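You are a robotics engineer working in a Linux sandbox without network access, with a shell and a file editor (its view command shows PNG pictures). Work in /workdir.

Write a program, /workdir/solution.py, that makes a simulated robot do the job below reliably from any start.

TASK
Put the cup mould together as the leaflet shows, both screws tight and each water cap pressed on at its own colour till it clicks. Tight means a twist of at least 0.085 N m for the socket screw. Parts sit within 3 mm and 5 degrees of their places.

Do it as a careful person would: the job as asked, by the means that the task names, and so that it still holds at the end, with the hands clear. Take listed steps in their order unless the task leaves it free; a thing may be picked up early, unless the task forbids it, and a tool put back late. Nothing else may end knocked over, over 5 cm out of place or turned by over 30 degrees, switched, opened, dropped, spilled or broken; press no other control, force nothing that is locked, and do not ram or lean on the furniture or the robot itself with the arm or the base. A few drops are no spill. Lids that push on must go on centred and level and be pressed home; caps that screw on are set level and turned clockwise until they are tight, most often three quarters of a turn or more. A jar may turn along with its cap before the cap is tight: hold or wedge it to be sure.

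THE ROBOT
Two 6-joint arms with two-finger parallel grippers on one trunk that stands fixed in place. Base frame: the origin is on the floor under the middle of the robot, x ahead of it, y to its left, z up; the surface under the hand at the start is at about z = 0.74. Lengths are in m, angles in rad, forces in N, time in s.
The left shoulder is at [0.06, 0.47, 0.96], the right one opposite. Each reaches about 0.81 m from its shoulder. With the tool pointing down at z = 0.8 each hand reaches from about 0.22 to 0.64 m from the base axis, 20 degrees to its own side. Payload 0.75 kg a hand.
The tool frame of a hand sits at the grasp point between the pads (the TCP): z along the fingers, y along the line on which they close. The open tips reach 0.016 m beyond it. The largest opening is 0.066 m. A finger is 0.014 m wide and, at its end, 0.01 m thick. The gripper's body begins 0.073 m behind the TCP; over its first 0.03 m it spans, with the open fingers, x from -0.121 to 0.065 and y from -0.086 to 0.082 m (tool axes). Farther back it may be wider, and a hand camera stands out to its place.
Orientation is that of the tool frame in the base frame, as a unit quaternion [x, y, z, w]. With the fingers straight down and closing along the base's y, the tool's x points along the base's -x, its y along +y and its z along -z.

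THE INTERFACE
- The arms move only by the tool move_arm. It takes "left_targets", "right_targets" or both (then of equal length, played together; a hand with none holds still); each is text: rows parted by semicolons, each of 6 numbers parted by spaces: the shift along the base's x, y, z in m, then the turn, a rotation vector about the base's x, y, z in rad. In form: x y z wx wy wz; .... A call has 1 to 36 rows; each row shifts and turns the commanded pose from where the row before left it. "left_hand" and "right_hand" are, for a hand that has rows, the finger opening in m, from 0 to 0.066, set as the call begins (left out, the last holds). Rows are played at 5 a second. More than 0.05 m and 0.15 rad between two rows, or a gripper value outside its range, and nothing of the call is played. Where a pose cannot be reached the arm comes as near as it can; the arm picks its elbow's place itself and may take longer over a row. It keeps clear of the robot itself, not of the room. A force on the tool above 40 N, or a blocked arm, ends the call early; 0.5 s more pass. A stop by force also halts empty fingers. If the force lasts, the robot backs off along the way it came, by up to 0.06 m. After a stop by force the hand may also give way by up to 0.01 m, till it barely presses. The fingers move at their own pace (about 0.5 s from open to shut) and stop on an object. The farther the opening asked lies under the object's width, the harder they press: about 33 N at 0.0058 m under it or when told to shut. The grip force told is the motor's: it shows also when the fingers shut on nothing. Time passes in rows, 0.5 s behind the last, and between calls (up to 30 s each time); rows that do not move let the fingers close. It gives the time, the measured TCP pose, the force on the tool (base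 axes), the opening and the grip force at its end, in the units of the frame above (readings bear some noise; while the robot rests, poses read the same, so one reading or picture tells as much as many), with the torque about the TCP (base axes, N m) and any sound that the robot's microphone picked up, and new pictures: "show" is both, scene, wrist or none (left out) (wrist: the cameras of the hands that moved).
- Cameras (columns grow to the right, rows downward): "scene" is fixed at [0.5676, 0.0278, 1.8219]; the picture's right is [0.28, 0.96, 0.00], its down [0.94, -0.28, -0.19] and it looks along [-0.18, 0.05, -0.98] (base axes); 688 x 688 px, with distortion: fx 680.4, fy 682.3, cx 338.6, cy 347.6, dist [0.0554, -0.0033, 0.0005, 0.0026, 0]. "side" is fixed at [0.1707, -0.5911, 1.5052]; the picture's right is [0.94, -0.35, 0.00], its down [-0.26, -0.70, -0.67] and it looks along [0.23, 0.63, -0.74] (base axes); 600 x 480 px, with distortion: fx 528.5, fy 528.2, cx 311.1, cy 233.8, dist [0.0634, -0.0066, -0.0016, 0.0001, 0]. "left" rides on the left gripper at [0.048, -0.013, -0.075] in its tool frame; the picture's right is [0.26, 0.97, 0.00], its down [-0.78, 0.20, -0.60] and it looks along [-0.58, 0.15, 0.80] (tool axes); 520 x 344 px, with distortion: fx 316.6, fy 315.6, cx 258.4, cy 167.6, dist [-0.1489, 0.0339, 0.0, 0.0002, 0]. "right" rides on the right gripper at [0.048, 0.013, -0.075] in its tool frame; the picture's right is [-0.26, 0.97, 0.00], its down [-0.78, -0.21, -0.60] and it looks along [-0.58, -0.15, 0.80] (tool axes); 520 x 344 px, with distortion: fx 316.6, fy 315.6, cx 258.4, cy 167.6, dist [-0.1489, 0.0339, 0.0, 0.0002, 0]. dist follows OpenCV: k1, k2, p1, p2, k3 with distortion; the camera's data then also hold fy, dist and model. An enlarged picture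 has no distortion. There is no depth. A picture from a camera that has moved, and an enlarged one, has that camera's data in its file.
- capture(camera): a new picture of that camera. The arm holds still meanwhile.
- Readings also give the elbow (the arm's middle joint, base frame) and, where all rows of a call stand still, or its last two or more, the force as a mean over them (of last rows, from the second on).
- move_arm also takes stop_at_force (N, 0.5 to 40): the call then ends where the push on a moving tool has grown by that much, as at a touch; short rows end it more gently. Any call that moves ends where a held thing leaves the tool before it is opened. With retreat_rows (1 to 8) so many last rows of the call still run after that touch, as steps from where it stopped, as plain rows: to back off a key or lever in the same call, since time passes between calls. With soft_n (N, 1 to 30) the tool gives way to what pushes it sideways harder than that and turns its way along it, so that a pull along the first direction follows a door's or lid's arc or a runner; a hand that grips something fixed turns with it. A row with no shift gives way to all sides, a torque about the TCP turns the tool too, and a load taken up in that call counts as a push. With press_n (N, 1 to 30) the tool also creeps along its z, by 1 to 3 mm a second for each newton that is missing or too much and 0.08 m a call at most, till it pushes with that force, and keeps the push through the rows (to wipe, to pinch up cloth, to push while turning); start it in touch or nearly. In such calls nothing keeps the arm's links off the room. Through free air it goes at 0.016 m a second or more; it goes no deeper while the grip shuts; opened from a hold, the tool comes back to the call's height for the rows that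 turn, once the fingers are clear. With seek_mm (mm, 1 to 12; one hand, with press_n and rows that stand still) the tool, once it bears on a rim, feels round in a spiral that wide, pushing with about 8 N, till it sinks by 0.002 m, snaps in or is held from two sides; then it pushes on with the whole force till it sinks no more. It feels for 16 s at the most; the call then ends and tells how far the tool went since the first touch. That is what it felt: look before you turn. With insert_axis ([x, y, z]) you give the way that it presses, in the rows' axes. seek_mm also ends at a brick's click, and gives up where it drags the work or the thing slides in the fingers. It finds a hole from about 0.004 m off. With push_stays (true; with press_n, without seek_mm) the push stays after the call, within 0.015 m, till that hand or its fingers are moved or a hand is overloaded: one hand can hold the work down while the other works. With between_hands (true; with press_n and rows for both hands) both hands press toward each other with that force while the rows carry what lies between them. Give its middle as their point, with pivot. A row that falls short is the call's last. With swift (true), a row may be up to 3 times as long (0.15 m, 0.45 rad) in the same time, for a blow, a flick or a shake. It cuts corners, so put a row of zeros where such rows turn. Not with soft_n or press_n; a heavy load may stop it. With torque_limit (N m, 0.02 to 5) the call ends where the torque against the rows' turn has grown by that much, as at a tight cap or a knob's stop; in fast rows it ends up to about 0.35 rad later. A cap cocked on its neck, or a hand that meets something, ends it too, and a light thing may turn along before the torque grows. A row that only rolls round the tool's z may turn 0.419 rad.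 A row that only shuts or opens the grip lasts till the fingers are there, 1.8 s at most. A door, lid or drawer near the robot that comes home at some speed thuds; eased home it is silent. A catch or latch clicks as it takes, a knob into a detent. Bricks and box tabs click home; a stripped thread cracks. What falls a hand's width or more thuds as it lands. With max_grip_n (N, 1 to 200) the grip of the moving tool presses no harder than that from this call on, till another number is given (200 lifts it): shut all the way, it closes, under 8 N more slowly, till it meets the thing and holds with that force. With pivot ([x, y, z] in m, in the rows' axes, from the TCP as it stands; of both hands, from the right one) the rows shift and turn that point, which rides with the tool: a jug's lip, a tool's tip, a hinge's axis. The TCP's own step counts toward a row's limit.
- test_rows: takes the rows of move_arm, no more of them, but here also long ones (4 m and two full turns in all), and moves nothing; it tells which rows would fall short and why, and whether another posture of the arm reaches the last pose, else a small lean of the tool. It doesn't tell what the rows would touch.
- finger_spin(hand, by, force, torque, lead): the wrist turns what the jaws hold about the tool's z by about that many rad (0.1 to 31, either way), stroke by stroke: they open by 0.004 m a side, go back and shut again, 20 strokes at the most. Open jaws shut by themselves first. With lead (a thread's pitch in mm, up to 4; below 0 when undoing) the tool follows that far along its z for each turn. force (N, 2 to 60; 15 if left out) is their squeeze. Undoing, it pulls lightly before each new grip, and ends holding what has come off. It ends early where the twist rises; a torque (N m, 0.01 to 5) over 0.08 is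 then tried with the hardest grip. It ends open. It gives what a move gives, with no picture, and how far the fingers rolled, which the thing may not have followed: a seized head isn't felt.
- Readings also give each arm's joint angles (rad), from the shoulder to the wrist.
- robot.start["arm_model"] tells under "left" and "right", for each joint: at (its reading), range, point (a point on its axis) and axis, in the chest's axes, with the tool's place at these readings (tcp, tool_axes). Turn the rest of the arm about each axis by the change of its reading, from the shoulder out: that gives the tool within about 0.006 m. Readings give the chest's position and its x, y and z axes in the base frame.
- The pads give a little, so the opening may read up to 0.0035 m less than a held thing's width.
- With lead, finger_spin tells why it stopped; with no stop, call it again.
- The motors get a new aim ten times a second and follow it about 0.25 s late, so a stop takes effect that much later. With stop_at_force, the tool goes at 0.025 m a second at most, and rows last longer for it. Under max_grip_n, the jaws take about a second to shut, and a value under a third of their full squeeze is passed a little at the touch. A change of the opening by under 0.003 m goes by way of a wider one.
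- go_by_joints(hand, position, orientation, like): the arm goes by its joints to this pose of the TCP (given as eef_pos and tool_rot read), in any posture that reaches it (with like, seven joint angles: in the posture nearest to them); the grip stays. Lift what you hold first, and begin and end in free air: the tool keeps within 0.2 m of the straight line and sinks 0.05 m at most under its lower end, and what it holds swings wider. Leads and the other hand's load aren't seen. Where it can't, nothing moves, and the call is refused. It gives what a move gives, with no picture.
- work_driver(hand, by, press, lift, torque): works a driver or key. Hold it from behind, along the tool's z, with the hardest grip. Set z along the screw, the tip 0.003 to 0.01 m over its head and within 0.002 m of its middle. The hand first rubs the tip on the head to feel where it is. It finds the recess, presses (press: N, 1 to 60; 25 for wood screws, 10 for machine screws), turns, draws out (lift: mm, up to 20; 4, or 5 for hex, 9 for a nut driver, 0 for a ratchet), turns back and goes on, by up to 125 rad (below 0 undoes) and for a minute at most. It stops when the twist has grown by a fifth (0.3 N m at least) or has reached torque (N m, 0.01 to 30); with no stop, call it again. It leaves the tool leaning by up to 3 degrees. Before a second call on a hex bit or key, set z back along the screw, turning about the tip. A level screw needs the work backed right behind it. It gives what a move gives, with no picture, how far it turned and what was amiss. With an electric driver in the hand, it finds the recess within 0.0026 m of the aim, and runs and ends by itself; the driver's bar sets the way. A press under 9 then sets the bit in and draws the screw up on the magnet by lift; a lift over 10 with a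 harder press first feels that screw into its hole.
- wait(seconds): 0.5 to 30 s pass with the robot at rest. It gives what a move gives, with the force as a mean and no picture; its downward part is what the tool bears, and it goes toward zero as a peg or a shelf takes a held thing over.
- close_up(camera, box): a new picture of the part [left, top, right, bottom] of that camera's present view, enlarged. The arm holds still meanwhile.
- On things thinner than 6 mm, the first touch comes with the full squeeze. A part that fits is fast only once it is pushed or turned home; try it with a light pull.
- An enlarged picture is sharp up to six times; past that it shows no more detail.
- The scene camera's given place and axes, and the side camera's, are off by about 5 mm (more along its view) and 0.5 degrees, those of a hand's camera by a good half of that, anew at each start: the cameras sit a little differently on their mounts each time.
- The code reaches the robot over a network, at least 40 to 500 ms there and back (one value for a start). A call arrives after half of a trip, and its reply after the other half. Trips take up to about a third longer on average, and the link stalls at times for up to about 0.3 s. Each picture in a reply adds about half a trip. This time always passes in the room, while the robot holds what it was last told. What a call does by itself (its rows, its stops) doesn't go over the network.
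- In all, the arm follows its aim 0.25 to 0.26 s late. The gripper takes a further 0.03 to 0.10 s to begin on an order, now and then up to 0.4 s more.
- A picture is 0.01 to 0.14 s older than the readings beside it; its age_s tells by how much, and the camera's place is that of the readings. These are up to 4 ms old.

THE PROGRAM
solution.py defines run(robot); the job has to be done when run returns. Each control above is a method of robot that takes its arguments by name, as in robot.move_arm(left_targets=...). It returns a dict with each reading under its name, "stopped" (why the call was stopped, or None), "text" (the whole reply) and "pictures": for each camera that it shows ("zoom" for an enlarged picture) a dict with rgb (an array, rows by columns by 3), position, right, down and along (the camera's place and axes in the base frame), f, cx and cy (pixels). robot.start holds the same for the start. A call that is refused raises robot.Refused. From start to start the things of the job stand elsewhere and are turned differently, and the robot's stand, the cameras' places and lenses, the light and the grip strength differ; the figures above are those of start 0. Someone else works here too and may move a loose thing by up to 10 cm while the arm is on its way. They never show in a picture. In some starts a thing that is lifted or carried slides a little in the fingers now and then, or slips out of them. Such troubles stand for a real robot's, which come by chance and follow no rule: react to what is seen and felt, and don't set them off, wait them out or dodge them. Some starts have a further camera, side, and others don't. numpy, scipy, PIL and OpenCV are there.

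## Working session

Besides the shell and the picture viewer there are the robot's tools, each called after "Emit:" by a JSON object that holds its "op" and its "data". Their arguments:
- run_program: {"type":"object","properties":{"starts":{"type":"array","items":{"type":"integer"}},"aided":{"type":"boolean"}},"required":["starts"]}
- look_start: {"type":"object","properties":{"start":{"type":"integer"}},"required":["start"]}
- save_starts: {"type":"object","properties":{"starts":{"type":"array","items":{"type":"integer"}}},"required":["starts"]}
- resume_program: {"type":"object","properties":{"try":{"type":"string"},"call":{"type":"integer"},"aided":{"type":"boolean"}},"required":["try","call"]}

Start 0 reads:
t: 0.0
left_eef_pos: [0.3533, 0.2232, 0.9832]
left_tool_rot: [0.001, 1.0, 0.005, -0.005]
left_contact_force: [-0.3, 0.5, -0.5]
left_wrist_torque: [0.0, -0.02, -0.02]
left_gripper_width: 0.0663
left_gripper_force: 0.1
left_joint angles: [0.7, 0.117, 0.0, 1.682, 0.0, 1.36, 0.696]
left_elbow: [0.1347, 0.4084, 1.2503]
right_eef_pos: [0.2822, -0.0568, 1.0584]
right_tool_rot: [-0.003, 1.0, -0.007, -0.004]
right_contact_force: [-0.2, -0.5, -0.5]
right_wrist_torque: [-0.03, 0.03, -0.02]
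right_gripper_width: 0.066
right_gripper_force: 0.1
right_joint angles: [1.077, 0.419, 0.0, 0.99, 0.002, 1.749, 1.072]
right_elbow: [0.1438, -0.3146, 1.21]
chest position: [0.0002, 0.0001, 0.96]
chest axes: [[1.0, 0.0, 0.0], [0.0, 1.0, 0.0], [0.0, 0.0, 1.0]]
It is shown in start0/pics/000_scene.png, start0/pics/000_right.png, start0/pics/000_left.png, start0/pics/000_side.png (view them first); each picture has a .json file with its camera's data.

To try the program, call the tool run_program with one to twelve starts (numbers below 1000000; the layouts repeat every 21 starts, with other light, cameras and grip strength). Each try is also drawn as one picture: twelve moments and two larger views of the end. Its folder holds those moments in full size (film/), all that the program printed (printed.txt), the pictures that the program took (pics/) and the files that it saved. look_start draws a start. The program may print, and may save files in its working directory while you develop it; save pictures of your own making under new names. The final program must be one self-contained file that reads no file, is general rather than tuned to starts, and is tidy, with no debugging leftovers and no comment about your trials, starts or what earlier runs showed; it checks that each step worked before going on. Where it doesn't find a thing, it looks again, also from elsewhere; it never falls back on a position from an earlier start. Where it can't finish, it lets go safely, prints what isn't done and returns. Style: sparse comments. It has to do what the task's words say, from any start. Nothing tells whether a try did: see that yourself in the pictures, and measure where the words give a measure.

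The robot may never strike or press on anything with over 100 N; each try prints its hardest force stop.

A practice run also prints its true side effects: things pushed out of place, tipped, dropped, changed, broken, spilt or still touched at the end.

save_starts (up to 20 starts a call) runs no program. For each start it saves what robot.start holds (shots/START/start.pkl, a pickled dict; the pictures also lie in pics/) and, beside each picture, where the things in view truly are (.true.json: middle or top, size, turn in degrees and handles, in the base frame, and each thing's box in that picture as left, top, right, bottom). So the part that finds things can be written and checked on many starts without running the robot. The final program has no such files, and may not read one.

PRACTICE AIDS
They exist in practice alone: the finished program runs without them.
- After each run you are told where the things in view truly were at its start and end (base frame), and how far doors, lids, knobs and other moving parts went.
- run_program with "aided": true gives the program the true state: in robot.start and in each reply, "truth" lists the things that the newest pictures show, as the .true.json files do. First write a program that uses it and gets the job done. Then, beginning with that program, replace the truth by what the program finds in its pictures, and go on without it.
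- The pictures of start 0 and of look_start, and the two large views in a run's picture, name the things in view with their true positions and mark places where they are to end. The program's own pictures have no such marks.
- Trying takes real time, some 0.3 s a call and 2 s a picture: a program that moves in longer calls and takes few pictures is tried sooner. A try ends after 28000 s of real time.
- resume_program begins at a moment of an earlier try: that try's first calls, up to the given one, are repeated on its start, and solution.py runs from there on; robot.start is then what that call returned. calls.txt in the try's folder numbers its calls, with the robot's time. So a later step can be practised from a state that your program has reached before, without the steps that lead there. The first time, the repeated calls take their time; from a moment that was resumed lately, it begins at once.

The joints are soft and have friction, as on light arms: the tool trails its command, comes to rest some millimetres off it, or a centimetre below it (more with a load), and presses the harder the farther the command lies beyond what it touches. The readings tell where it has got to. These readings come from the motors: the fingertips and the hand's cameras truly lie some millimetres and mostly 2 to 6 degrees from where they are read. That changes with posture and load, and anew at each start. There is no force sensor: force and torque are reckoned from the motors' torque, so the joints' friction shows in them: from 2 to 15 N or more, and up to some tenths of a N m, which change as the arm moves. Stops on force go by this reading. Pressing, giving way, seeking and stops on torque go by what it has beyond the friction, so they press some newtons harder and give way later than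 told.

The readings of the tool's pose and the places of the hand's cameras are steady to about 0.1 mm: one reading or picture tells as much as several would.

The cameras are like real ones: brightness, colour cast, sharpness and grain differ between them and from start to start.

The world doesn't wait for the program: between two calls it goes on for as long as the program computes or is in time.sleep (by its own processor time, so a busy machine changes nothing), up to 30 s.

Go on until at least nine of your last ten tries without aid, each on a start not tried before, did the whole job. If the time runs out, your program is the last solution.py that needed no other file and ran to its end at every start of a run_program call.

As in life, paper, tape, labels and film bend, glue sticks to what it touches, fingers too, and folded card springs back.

```bash
cd /workdir; ls -laR . | head -50; for f in start0/pics/*.json; do echo $f; cat $f; echo; done
```

```text
.:
total 16
drwxr-xr-x  4 agent agent 4096 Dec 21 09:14 .
drwxr-xr-x 22 root  root  4096 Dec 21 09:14 ..
drwxr-xr-x  2 agent agent 4096 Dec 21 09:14 pics
drwxr-xr-x  3 agent agent 4096 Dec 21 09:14 start0

./pics:
total 8
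drwxr-xr-x 2 agent agent 4096 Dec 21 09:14 .
drwxr-xr-x 4 agent agent 4096 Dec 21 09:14 ..

./start0:
total 12
drwxr-xr-x 3 agent agent 4096 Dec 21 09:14 .
drwxr-xr-x 4 agent agent 4096 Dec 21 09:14 ..
drwxr-xr-x 2 agent agent 4096 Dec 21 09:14 pics

./start0/pics:
total 1468
drwxr-xr-x 2 agent agent   4096 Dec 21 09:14 .
drwxr-xr-x 3 agent agent   4096 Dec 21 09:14 ..
-rw-r--r-- 1 agent agent    272 Jan  1  1970 000_left.json
-rw-r--r-- 1 agent agent 242474 Jan  1  1970 000_left.png
-rw-r--r-- 1 agent agent    274 Jan  1  1970 000_right.json
-rw-r--r-- 1 agent agent 239810 Jan  1  1970 000_right.png
-rw-r--r-- 1 agent agent    275 Jan  1  1970 000_scene.json
-rw-r--r-- 1 agent agent 586973 Jan  1  1970 000_scene.png
-rw-r--r-- 1 agent agent    276 Jan  1  1970 000_side.json
-rw-r--r-- 1 agent agent 400078 Jan  1  1970 000_side.png
start0/pics/000_left.json
{"position": [0.3055, 0.2099, 1.058], "right": [-0.2529, 0.9673, 0.0147], "down": [0.7836, 0.1959, 0.5895], "along": [0.5674, 0.1607, -0.8076], "f": 316.6, "cx": 258.4, "cy": 167.6, "fy": 315.6, "dist": [-0.1489, 0.0339, 0.0, 0.0002, 0], "model": "radial", "age_s": 0.028}
start0/pics/000_right.json
{"position": [0.2348, -0.043, 1.1335], "right": [0.2516, 0.9677, -0.015], "down": [0.7819, -0.1942, 0.5924], "along": [0.5703, -0.1608, -0.8055], "f": 316.6, "cx": 258.4, "cy": 167.6, "fy": 315.6, "dist": [-0.1489, 0.0339, 0.0, 0.0002, 0], "model": "radial", "age_s": 0.027}
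start0/pics/000_scene.json
{"position": [0.5676, 0.0278, 1.8219], "right": [0.2823, 0.9593, 0.0], "down": [0.9417, -0.2771, -0.1908], "along": [-0.1831, 0.0539, -0.9816], "f": 680.4, "cx": 338.6, "cy": 347.6, "fy": 682.3, "dist": [0.0554, -0.0033, 0.0005, 0.0026, 0], "model": "radial", "age_s": 0.031}
start0/pics/000_side.json
{"position": [0.1707, -0.5911, 1.5052], "right": [0.938, -0.3467, 0.0], "down": [-0.2581, -0.6981, -0.6679], "along": [0.2316, 0.6265, -0.7443], "f": 528.5, "cx": 311.1, "cy": 233.8, "fy": 528.2, "dist": [0.0634, -0.0066, -0.0016, 0.0001, 0], "model": "radial", "age_s": 0.03}
```

View /workdir/start0/pics/000_scene.png

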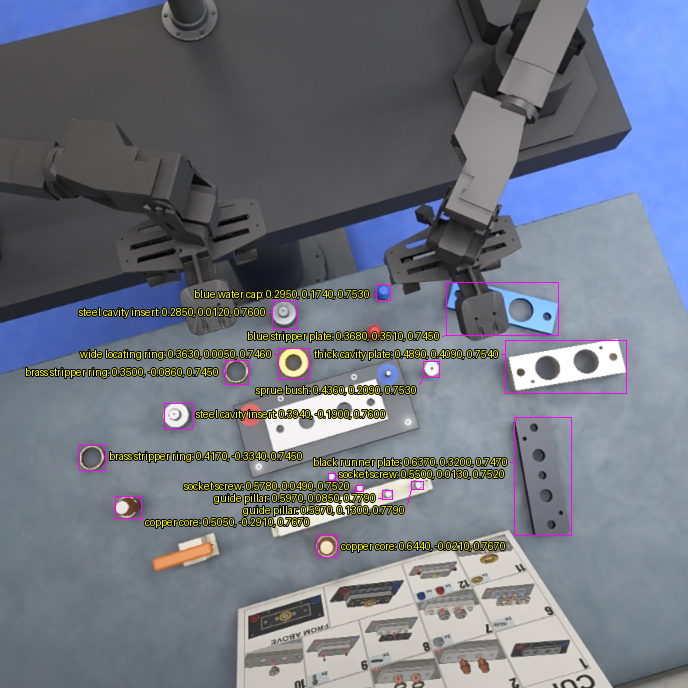

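View /workdir/start0/pics/000_right.png

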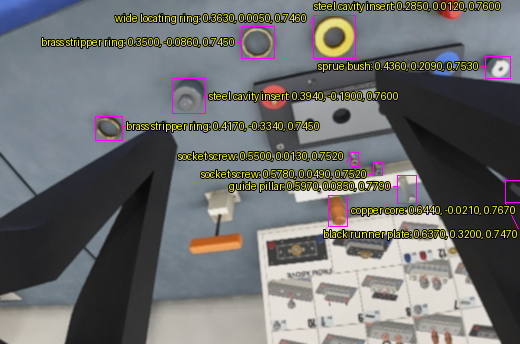

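View /workdir/start0/pics/000_left.png

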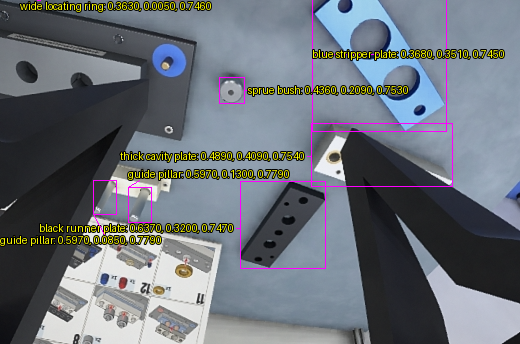

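View /workdir/start0/pics/000_side.png

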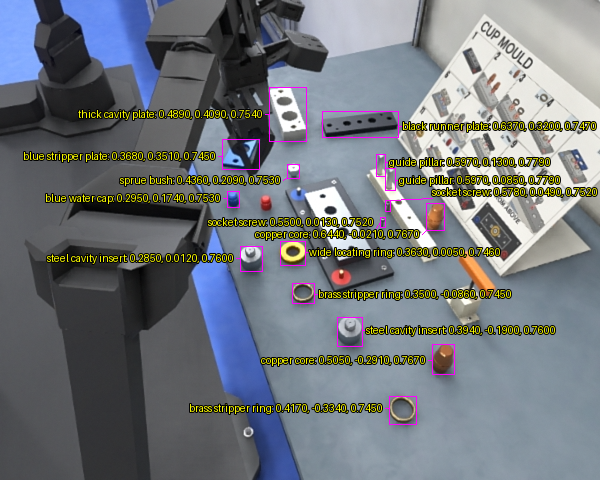

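Emit:
{"op": "save_starts", "data": {"starts": [0,1,2,3,4,5,6,7,8,9,10,11,12,13,14,15,16,17,18,19]}}

```text
shots/0: start.pkl, pics/000_scene.true.json, pics/000_right.true.json, pics/000_left.true.json, pics/000_side.true.json
shots/1: start.pkl, pics/000_scene.true.json, pics/000_right.true.json, pics/000_left.true.json, pics/000_side.true.json
shots/2: start.pkl, pics/000_scene.true.json, pics/000_right.true.json, pics/000_left.true.json, pics/000_side.true.json
shots/3: start.pkl, pics/000_scene.true.json, pics/000_right.true.json, pics/000_left.true.json, pics/000_side.true.json
shots/4: start.pkl, pics/000_scene.true.json, pics/000_right.true.json, pics/000_left.true.json, pics/000_side.true.json
shots/5: start.pkl, pics/000_scene.true.json, pics/000_right.true.json, pics/000_left.true.json, pics/000_side.true.json
shots/6: start.pkl, pics/000_scene.true.json, pics/000_right.true.json, pics/000_left.true.json, pics/000_side.true.json
shots/7: start.pkl, pics/000_scene.true.json, pics/000_right.true.json, pics/000_left.true.json, pics/000_side.true.json
shots/8: start.pkl, pics/000_scene.true.json, pics/000_right.true.json, pics/000_left.true.json, pics/000_side.true.json
shots/9: start.pkl, pics/000_scene.true.json, pics/000_right.true.json, pics/000_left.true.json, pics/000_side.true.json
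shots/10: start.pkl, pics/000_scene.true.json, pics/000_right.true.json, pics/000_left.true.json, pics/000_side.true.json
shots/11: start.pkl, pics/000_scene.true.json, pics/000_right.true.json, pics/000_left.true.json, pics/000_side.true.json
shots/12: start.pkl, pics/000_scene.true.json, pics/000_right.true.json, pics/000_left.true.json, pics/000_side.true.json
shots/13: start.pkl, pics/000_scene.true.json, pics/000_right.true.json, pics/000_left.true.json, pics/000_side.true.json
shots/14: start.pkl, pics/000_scene.true.json, pics/000_right.true.json, pics/000_left.true.json, pics/000_side.true.json
shots/15: start.pkl, pics/000_scene.true.json, pics/000_right.true.json, pics/000_left.true.json, pics/000_side.true.json
shots/16: start.pkl, pics/000_scene.true.json, pics/000_right.true.json, pics/000_left.true.json, pics/000_side.true.json
shots/17: start.pkl, pics/000_scene.true.json, pics/000_right.true.json, pics/000_left.true.json, pics/000_side.true.json
shots/18: start.pkl, pics/000_scene.true.json, pics/000_right.true.json, pics/000_left.true.json, pics/000_side.true.json
shots/19: start.pkl, pics/000_scene.true.json, pics/000_right.true.json, pics/000_left.true.json, pics/000_side.true.json
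```

```bash
cd /workdir; nproc; free -g; python3 -c "
import numpy, scipy, cv2, PIL, sys
print(sys.version, numpy.__version__, scipy.__version__, cv2.__version__, PIL.__version__)"; pip list 2>/dev/null | head -50; which gcc g++
```

```text
2
               total        used        free      shared  buff/cache   available
Mem:               3           0           3           0           0           3
Swap:              0           0           0
3.13.15 (main, Aug  5 2026, 12:25:43) [GCC 15.3.0] 2.3.5 1.16.1 4.12.0 12.3.0which: no gcc in (/usr/local/sbin:/usr/local/bin:/usr/sbin:/usr/bin:/sbin:/bin)
which: no g++ in (/usr/local/sbin:/usr/local/bin:/usr/sbin:/usr/bin:/sbin:/bin)
```

```bash
cd /workdir; ls shots/0 shots/0/pics; python3 -c "
import pickle, json
s=pickle.load(open('shots/0/start.pkl','rb'))
for k,v in s.items():
    if k=='pictures':
        for c,p in v.items():
            print(c,{a:(b.shape if a=='rgb' else b) for a,b in p.items()})
    else: print(k,':',v)
t=json.load(open('shots/0/pics/000_scene.true.json'))
print(type(t))
for x in (t if isinstance(t,list) else t.items()): print(x)
"
```

```text
shots/0:
pics
start.pkl

shots/0/pics:
000_left.json
000_left.png
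000_left.true.json
000_right.json
000_right.png
000_right.true.json
000_scene.json
000_scene.png
000_scene.true.json
000_side.json
000_side.png
000_side.true.json
stopped : None
text : t: 0.0
left_eef_pos: [0.3533, 0.2232, 0.9832]
left_tool_rot: [0.001, 1.0, 0.005, -0.005]
left_contact_force: [-0.3, 0.5, -0.5]
left_wrist_torque: [0.0, -0.02, -0.02]
left_gripper_width: 0.0663
left_gripper_force: 0.1
left_joint angles: [0.7, 0.117, 0.0, 1.682, 0.0, 1.36, 0.696]
left_elbow: [0.1347, 0.4084, 1.2503]
right_eef_pos: [0.2822, -0.0568, 1.0584]
right_tool_rot: [-0.003, 1.0, -0.007, -0.004]
right_contact_force: [-0.2, -0.5, -0.5]
right_wrist_torque: [-0.03, 0.03, -0.02]
right_gripper_width: 0.066
right_gripper_force: 0.1
right_joint angles: [1.077, 0.419, 0.0, 0.99, 0.002, 1.749, 1.072]
right_elbow: [0.1438, -0.3146, 1.21]
chest position: [0.0002, 0.0001, 0.96]
chest axes: [[1.0, 0.0, 0.0], [0.0, 1.0, 0.0], [0.0, 0.0, 1.0]]
t : 0.0
left_eef_pos : [0.3533, 0.2232, 0.9832]
left_tool_rot : [0.001, 1.0, 0.005, -0.005]
left_contact_force : [-0.3, 0.5, -0.5]
left_wrist_torque : [0.0, -0.02, -0.02]
left_gripper_width : 0.0663
left_gripper_force : 0.1
left_joint angles : [0.7, 0.117, 0.0, 1.682, 0.0, 1.36, 0.696]
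left_elbow : [0.1347, 0.4084, 1.2503]
right_eef_pos : [0.2822, -0.0568, 1.0584]
right_tool_rot : [-0.003, 1.0, -0.007, -0.004]
right_contact_force : [-0.2, -0.5, -0.5]
right_wrist_torque : [-0.03, 0.03, -0.02]
right_gripper_width : 0.066
right_gripper_force : 0.1
right_joint angles : [1.077, 0.419, 0.0, 0.99, 0.002, 1.749, 1.072]
right_elbow : [0.1438, -0.3146, 1.21]
chest position : [0.0002, 0.0001, 0.96]
chest axes : [[1.0, 0.0, 0.0], [0.0, 1.0, 0.0], [0.0, 0.0, 1.0]]
scene {'position': array([0.5676, 0.0278, 1.8219]), 'right': array([0.2823, 0.9593, 0.    ]), 'down': array([ 0.9417, -0.2771, -0.1908]), 'along': array([-0.1831,  0.0539, -0.9816]), 'f': 680.4, 'cx': 338.6, 'cy': 347.6, 'fy': 682.3, 'dist': array([ 0.0554, -0.0033,  0.0005,  0.0026,  0.    ]), 'model': 'radial', 'age_s': 0.031, 'rgb': (688, 688, 3)}
right {'position': array([ 0.2348, -0.043 ,  1.1335]), 'right': array([ 0.2516,  0.9677, -0.015 ]), 'down': array([ 0.7819, -0.1942,  0.5924]), 'along': array([ 0.5703, -0.1608, -0.8055]), 'f': 316.6, 'cx': 258.4, 'cy': 167.6, 'fy': 315.6, 'dist': array([-0.1489,  0.0339,  0.    ,  0.0002,  0.    ]), 'model': 'radial', 'age_s': 0.027, 'rgb': (344, 520, 3)}
left {'position': array([0.3055, 0.2099, 1.058 ]), 'right': array([-0.2529,  0.9673,  0.0147]), 'down': array([0.7836, 0.1959, 0.5895]), 'along': array([ 0.5674,  0.1607, -0.8076]), 'f': 316.6, 'cx': 258.4, 'cy': 167.6, 'fy': 315.6, 'dist': array([-0.1489,  0.0339,  0.    ,  0.0002,  0.    ]), 'model': 'radial', 'age_s': 0.028, 'rgb': (344, 520, 3)}
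side {'position': array([ 0.1707, -0.5911,  1.5052]), 'right': array([ 0.938 , -0.3467,  0.    ]), 'down': array([-0.2581, -0.6981, -0.6679]), 'along': array([ 0.2316,  0.6265, -0.7443]), 'f': 528.5, 'cx': 311.1, 'cy': 233.8, 'fy': 528.2, 'dist': array([ 0.0634, -0.0066, -0.0016,  0.0001,  0.    ]), 'model': 'radial', 'age_s': 0.03, 'rgb': (480, 600, 3)}
arm_model : {'left': {'at': [0.70023, 0.11746, 0.0, 1.6818, -0.00087, 1.35891, 0.69726], 'range': [[-3.05433, 3.05433], [-1.81514, 1.22173], [0.0, 0.0], [0.03491, 3.10669], [-3.05433, 3.05433], [-1.8326, 2.19911], [-3.05433, 3.05433]], 'point': [[0.06, 0.47, -0.048], [0.06, 0.47, 0.0], [0.06, 0.47, 0.0], [0.1321, 0.4092, 0.291], [0.2811, 0.2837, 0.2457], [0.3555, 0.2209, 0.223], [0.3543, 0.2221, 0.1183]], 'axis': [[0.0, 0.0, -1.0], [0.6444, 0.7647, 0.0], [0.0, 0.0, 0.0], [0.6444, 0.7647, 0.0], [-0.7448, 0.6277, 0.2264], [0.6446, 0.7645, 0.0008], [0.0121, -0.0112, 0.9999]], 'slides': [False, False, False, False, False, False, False], 'tcp': [0.3532, 0.2232, 0.0233], 'tool_axes': [[-0.9999, 0.0024, 0.0113], [0.0025, 0.9999, 0.0112], [-0.0113, 0.0112, -0.9999]]}, 'right': {'at': [1.07687, 0.41888, 0.0, 0.98995, 0.00087, 1.74952, 1.07128], 'range': [[-3.05433, 3.05433], [-1.81514, 1.22173], [0.0, 0.0], [0.03491, 3.10669], [-3.05433, 3.05433], [-1.8326, 2.19911], [-3.05433, 3.05433]], 'point': [[0.06, -0.47, -0.0481], [0.06, -0.47, 0.0], [0.06, -0.47, 0.0], [0.1436, -0.3147, 0.2498], [0.2372, -0.1409, 0.2821], [0.284, -0.054, 0.2982], [0.2831, -0.0555, 0.1935]], 'axis': [[0.0, 0.0, 1.0], [-0.8805, 0.4741, 0.0], [0.0, 0.0, 0.0], [-0.8805, 0.4741, 0.0], [0.4679, 0.8689, 0.1613], [-0.8806, 0.4739, 0.0009], [-0.0087, -0.0143, -0.9999]], 'slides': [False, False, False, False, False, False, False], 'tcp': [0.2823, -0.0568, 0.0985],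 'tool_axes': [[-1.0, -0.0049, 0.008], [-0.0051, 0.9999, -0.0142], [-0.0079, -0.0143, -0.9999]]}}
<class 'dict'>
('time_s', 0.0)
('things', [{'name': 'blue stripper plate', 'centre': [0.368, 0.351, 0.745], 'size': [0.17, 0.052, 0.01], 'yaw': -122.0, 'tilt': 0, 'foot_top_z': [0.74, 0.75], 'box': [446, 282, 558, 335]}, {'name': 'thick cavity plate', 'centre': [0.489, 0.409, 0.754], 'size': [0.17, 0.052, 0.028], 'yaw': 83.0, 'tilt': 0, 'foot_top_z': [0.74, 0.768], 'box': [505, 340, 626, 393]}, {'name': 'black runner plate', 'centre': [0.637, 0.32, 0.747], 'size': [0.17, 0.052, 0.014], 'yaw': -10.0, 'tilt': 0, 'foot_top_z': [0.74, 0.754], 'box': [514, 417, 571, 535]}, {'name': 'guide pillar', 'centre': [0.597, 0.13, 0.779], 'size': [0.012, 0.012, 0.07], 'yaw': -90.0, 'tilt': 0, 'foot_top_z': [0.744, 0.814], 'box': [411, 481, 423, 489]}, {'name': 'copper core', 'centre': [0.644, -0.021, 0.767], 'size': [0.03, 0.03, 0.054], 'yaw': -69.0, 'tilt': 0, 'foot_top_z': [0.74, 0.794], 'box': [317, 535, 337, 557]}, {'name': 'brass stripper ring', 'centre': [0.417, -0.334, 0.745], 'size': [0.038, 0.038, 0.01], 'yaw': -136.0, 'tilt': 0, 'foot_top_z': [0.74, 0.75], 'box': [79, 445, 105, 470]}, {'name': 'steel cavity insert', 'centre': [0.394, -0.19, 0.76], 'size': [0.038, 0.038, 0.04], 'yaw': -135.0, 'tilt': 0, 'foot_top_z': [0.74, 0.78], 'box': [164, 403, 192, 429]}, {'name': 'guide pillar', 'centre': [0.597, 0.085, 0.779], 'size': [0.012, 0.012, 0.07], 'yaw': -90.0, 'tilt': 0, 'foot_top_z': [0.744, 0.814], 'box': [382, 490, 392, 499]}, {'name': 'copper core', 'centre': [0.505, -0.291, 0.767], 'size': [0.03, 0.03, 0.054], 'yaw': -154.0, 'tilt': 0, 'foot_top_z': [0.74, 0.794], 'box': [115, 496, 141, 518]}, {'name': 'brass stripper ring', 'centre': [0.35, -0.086, 0.745], 'size': [0.038, 0.038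, 0.01], 'yaw': -11.0, 'tilt': 0, 'foot_top_z': [0.74, 0.75], 'box': [225, 360, 248, 384]}, {'name': 'steel cavity insert', 'centre': [0.285, 0.012, 0.76], 'size': [0.038, 0.038, 0.04], 'yaw': -11.0, 'tilt': 0, 'foot_top_z': [0.74, 0.78], 'box': [272, 301, 297, 328]}, {'name': 'sprue bush', 'centre': [0.436, 0.209, 0.753], 'size': [0.024, 0.024, 0.026], 'yaw': 20.0, 'tilt': 0, 'foot_top_z': [0.74, 0.765], 'box': [423, 361, 439, 377]}, {'name': 'wide locating ring', 'centre': [0.363, 0.005, 0.746], 'size': [0.048, 0.048, 0.012], 'yaw': 148.0, 'tilt': 0, 'foot_top_z': [0.74, 0.752], 'box': [278, 348, 309, 379]}, {'name': 'socket screw', 'centre': [0.578, 0.049, 0.752], 'size': [0.01, 0.01, 0.024], 'yaw': -61.0, 'tilt': 0, 'foot_top_z': [0.74, 0.764], 'box': [356, 485, 363, 491]}, {'name': 'socket screw', 'centre': [0.55, 0.013, 0.752], 'size': [0.01, 0.01, 0.024], 'yaw': -140.0, 'tilt': 0, 'foot_top_z': [0.74, 0.764], 'box': [328, 473, 335, 480]}, {'name': 'blue water cap', 'centre': [0.295, 0.174, 0.753], 'size': [0.021, 0.021, 0.027], 'yaw': 72.0, 'tilt': 0, 'foot_top_z': [0.74, 0.767], 'box': [376, 285, 390, 300]}])
```

```bash
cd /workdir; mkdir -p my; python3 -c "
import pickle, cv2, numpy as np
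ims=[]
for i in range(20):
    s=pickle.load(open(f'shots/{i}/start.pkl','rb'))
    im=s['pictures']['scene']['rgb']
    print(i, im.shape, list(s['pictures']), np.round(s['pictures']['scene']['position'],3), round(s['pictures']['scene']['f']), s['left_eef_pos'], s['right_eef_pos'], s['chest position'] if 'chest position' in s else None)
    im=cv2.resize(im,(688,688)).copy()
    cv2.putText(im,str(i),(10,30),0,1,(255,255,0),2)
    ims.append(im)
for k in range(0,20,6):
    sub=ims[k:k+6]
    while len(sub)<6: sub.append(np.zeros_like(ims[0]))
    cv2.imwrite(f'my/sc{k}.png',np.vstack([np.hstack(sub[:3]),np.hstack(sub[3:])])[...,::-1])
"
```

```text
0 (688, 688, 3) ['scene', 'right', 'left', 'side'] [0.568 0.028 1.822] 680 [0.3533, 0.2232, 0.9832] [0.2822, -0.0568, 1.0584] [0.0002, 0.0001, 0.96]
1 (688, 688, 3) ['scene', 'right', 'left', 'side'] [0.551 0.11  1.781] 582 [0.3671, 0.1985, 1.03] [0.2754, -0.0858, 1.0516] [-0.0001, -0.0, 0.9599]
2 (688, 688, 3) ['scene', 'right', 'left', 'side'] [ 0.037 -0.148  1.795] 602 [0.2758, 0.0865, 1.0636] [0.3619, -0.2073, 1.0031] [-0.0001, -0.0001, 0.9601]
3 (688, 688, 3) ['scene', 'right', 'left', 'side'] [ 0.774 -0.457  1.608] 587 [0.3595, 0.2118, 1.0471] [0.3277, -0.1297, 1.0579] [0.0001, -0.0, 0.9601]
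4 (688, 688, 3) ['scene', 'right', 'left', 'side'] [ 0.065 -0.033  2.136] 919 [0.386, 0.1572, 0.959] [0.3645, -0.2025, 0.985] [0.0002, 0.0001, 0.96]
5 (688, 688, 3) ['scene', 'right', 'left', 'side'] [1.000e-03 9.800e-02 2.166e+00] 868 [0.4068, 0.3802, 1.0035] [0.2873, -0.0146, 1.0393] [-0.0, -0.0001, 0.96]
6 (688, 688, 3) ['scene', 'right', 'left', 'side'] [ 0.749 -0.083  1.752] 670 [0.3718, 0.1894, 0.9904] [0.3327, -0.1156, 1.0223] [-0.0, -0.0001, 0.9601]
7 (688, 688, 3) ['scene', 'right', 'left', 'side'] [-0.205  0.132  2.126] 894 [0.3574, 0.2153, 0.9819] [0.2761, -0.0839, 1.0652] [-0.0, 0.0, 0.9599]
8 (688, 688, 3) ['scene', 'right', 'left', 'side'] [0.343 0.029 1.791] 575 [0.3495, 0.2289, 1.0525] [0.3226, -0.1427, 1.0464] [0.0001, -0.0001, 0.9601]
9 (688, 688, 3) ['scene', 'right', 'left', 'side'] [0.702 0.012 2.153] 894 [0.3237, 0.142, 1.0554] [0.2754, -0.0864, 1.0762] [-0.0001, -0.0001, 0.96]
10 (688, 688, 3) ['scene', 'right', 'left', 'side'] [0.276 0.124 1.793] 669 [0.2795, 0.0711, 1.0531] [0.3416, -0.2404, 1.0497] [0.0001, -0.0001, 0.9602]
11 (688, 688, 3) ['scene', 'right', 'left', 'side'] [0.464 0.269 1.82 ] 614 [0.2668, 0.1114, 1.0815] [0.324, -0.1383, 1.0473] [-0.0, -0.0001, 0.96]
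12 (688, 688, 3) ['scene', 'right', 'left', 'side'] [ 0.092 -0.711  1.408] 903 [0.33, 0.1248, 1.0262] [0.3228, -0.1423, 1.0051] [0.0001, -0.0001, 0.96]
13 (688, 688, 3) ['scene', 'right', 'left', 'side'] [0.322 0.284 1.852] 677 [0.3748, 0.3691, 1.0376] [0.289, 0.0001, 1.0465] [0.0002, 0.0002, 0.9599]
14 (688, 688, 3) ['scene', 'right', 'left', 'side'] [0.094 0.079 1.772] 592 [0.3318, 0.1213, 1.0357] [0.3884, -0.2457, 1.0464] [0.0001, 0.0002, 0.9602]
15 (688, 688, 3) ['scene', 'right', 'left', 'side'] [0.029 0.084 1.78 ] 786 [0.3116, 0.1666, 1.051] [0.319, -0.1513, 1.0231] [-0.0001, -0.0, 0.9602]
16 (688, 688, 3) ['scene', 'right', 'left', 'side'] [0.17  0.17  1.834] 638 [0.3686, 0.1959, 1.0332] [0.3304, -0.1235, 1.0267] [0.0, 0.0002, 0.96]
17 (688, 688, 3) ['scene', 'right', 'left', 'side'] [ 0.073 -0.019  1.798] 641 [0.3337, 0.1151, 1.0287] [0.3611, -0.2088, 1.001] [0.0002, 0.0, 0.9601]
18 (688, 688, 3) ['scene', 'right', 'left', 'side'] [ 0.331 -0.153  1.729] 560 [0.3687, 0.3205, 1.0575] [0.3512, -0.0219, 0.9579] [0.0, 0.0001, 0.9601]
19 (688, 688, 3) ['scene', 'right', 'left', 'side'] [ 0.604 -0.118  1.85 ] 636 [0.3298, 0.1259, 0.987] [0.3146, -0.1609, 1.0358] [0.0, -0.0, 0.9599]
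```

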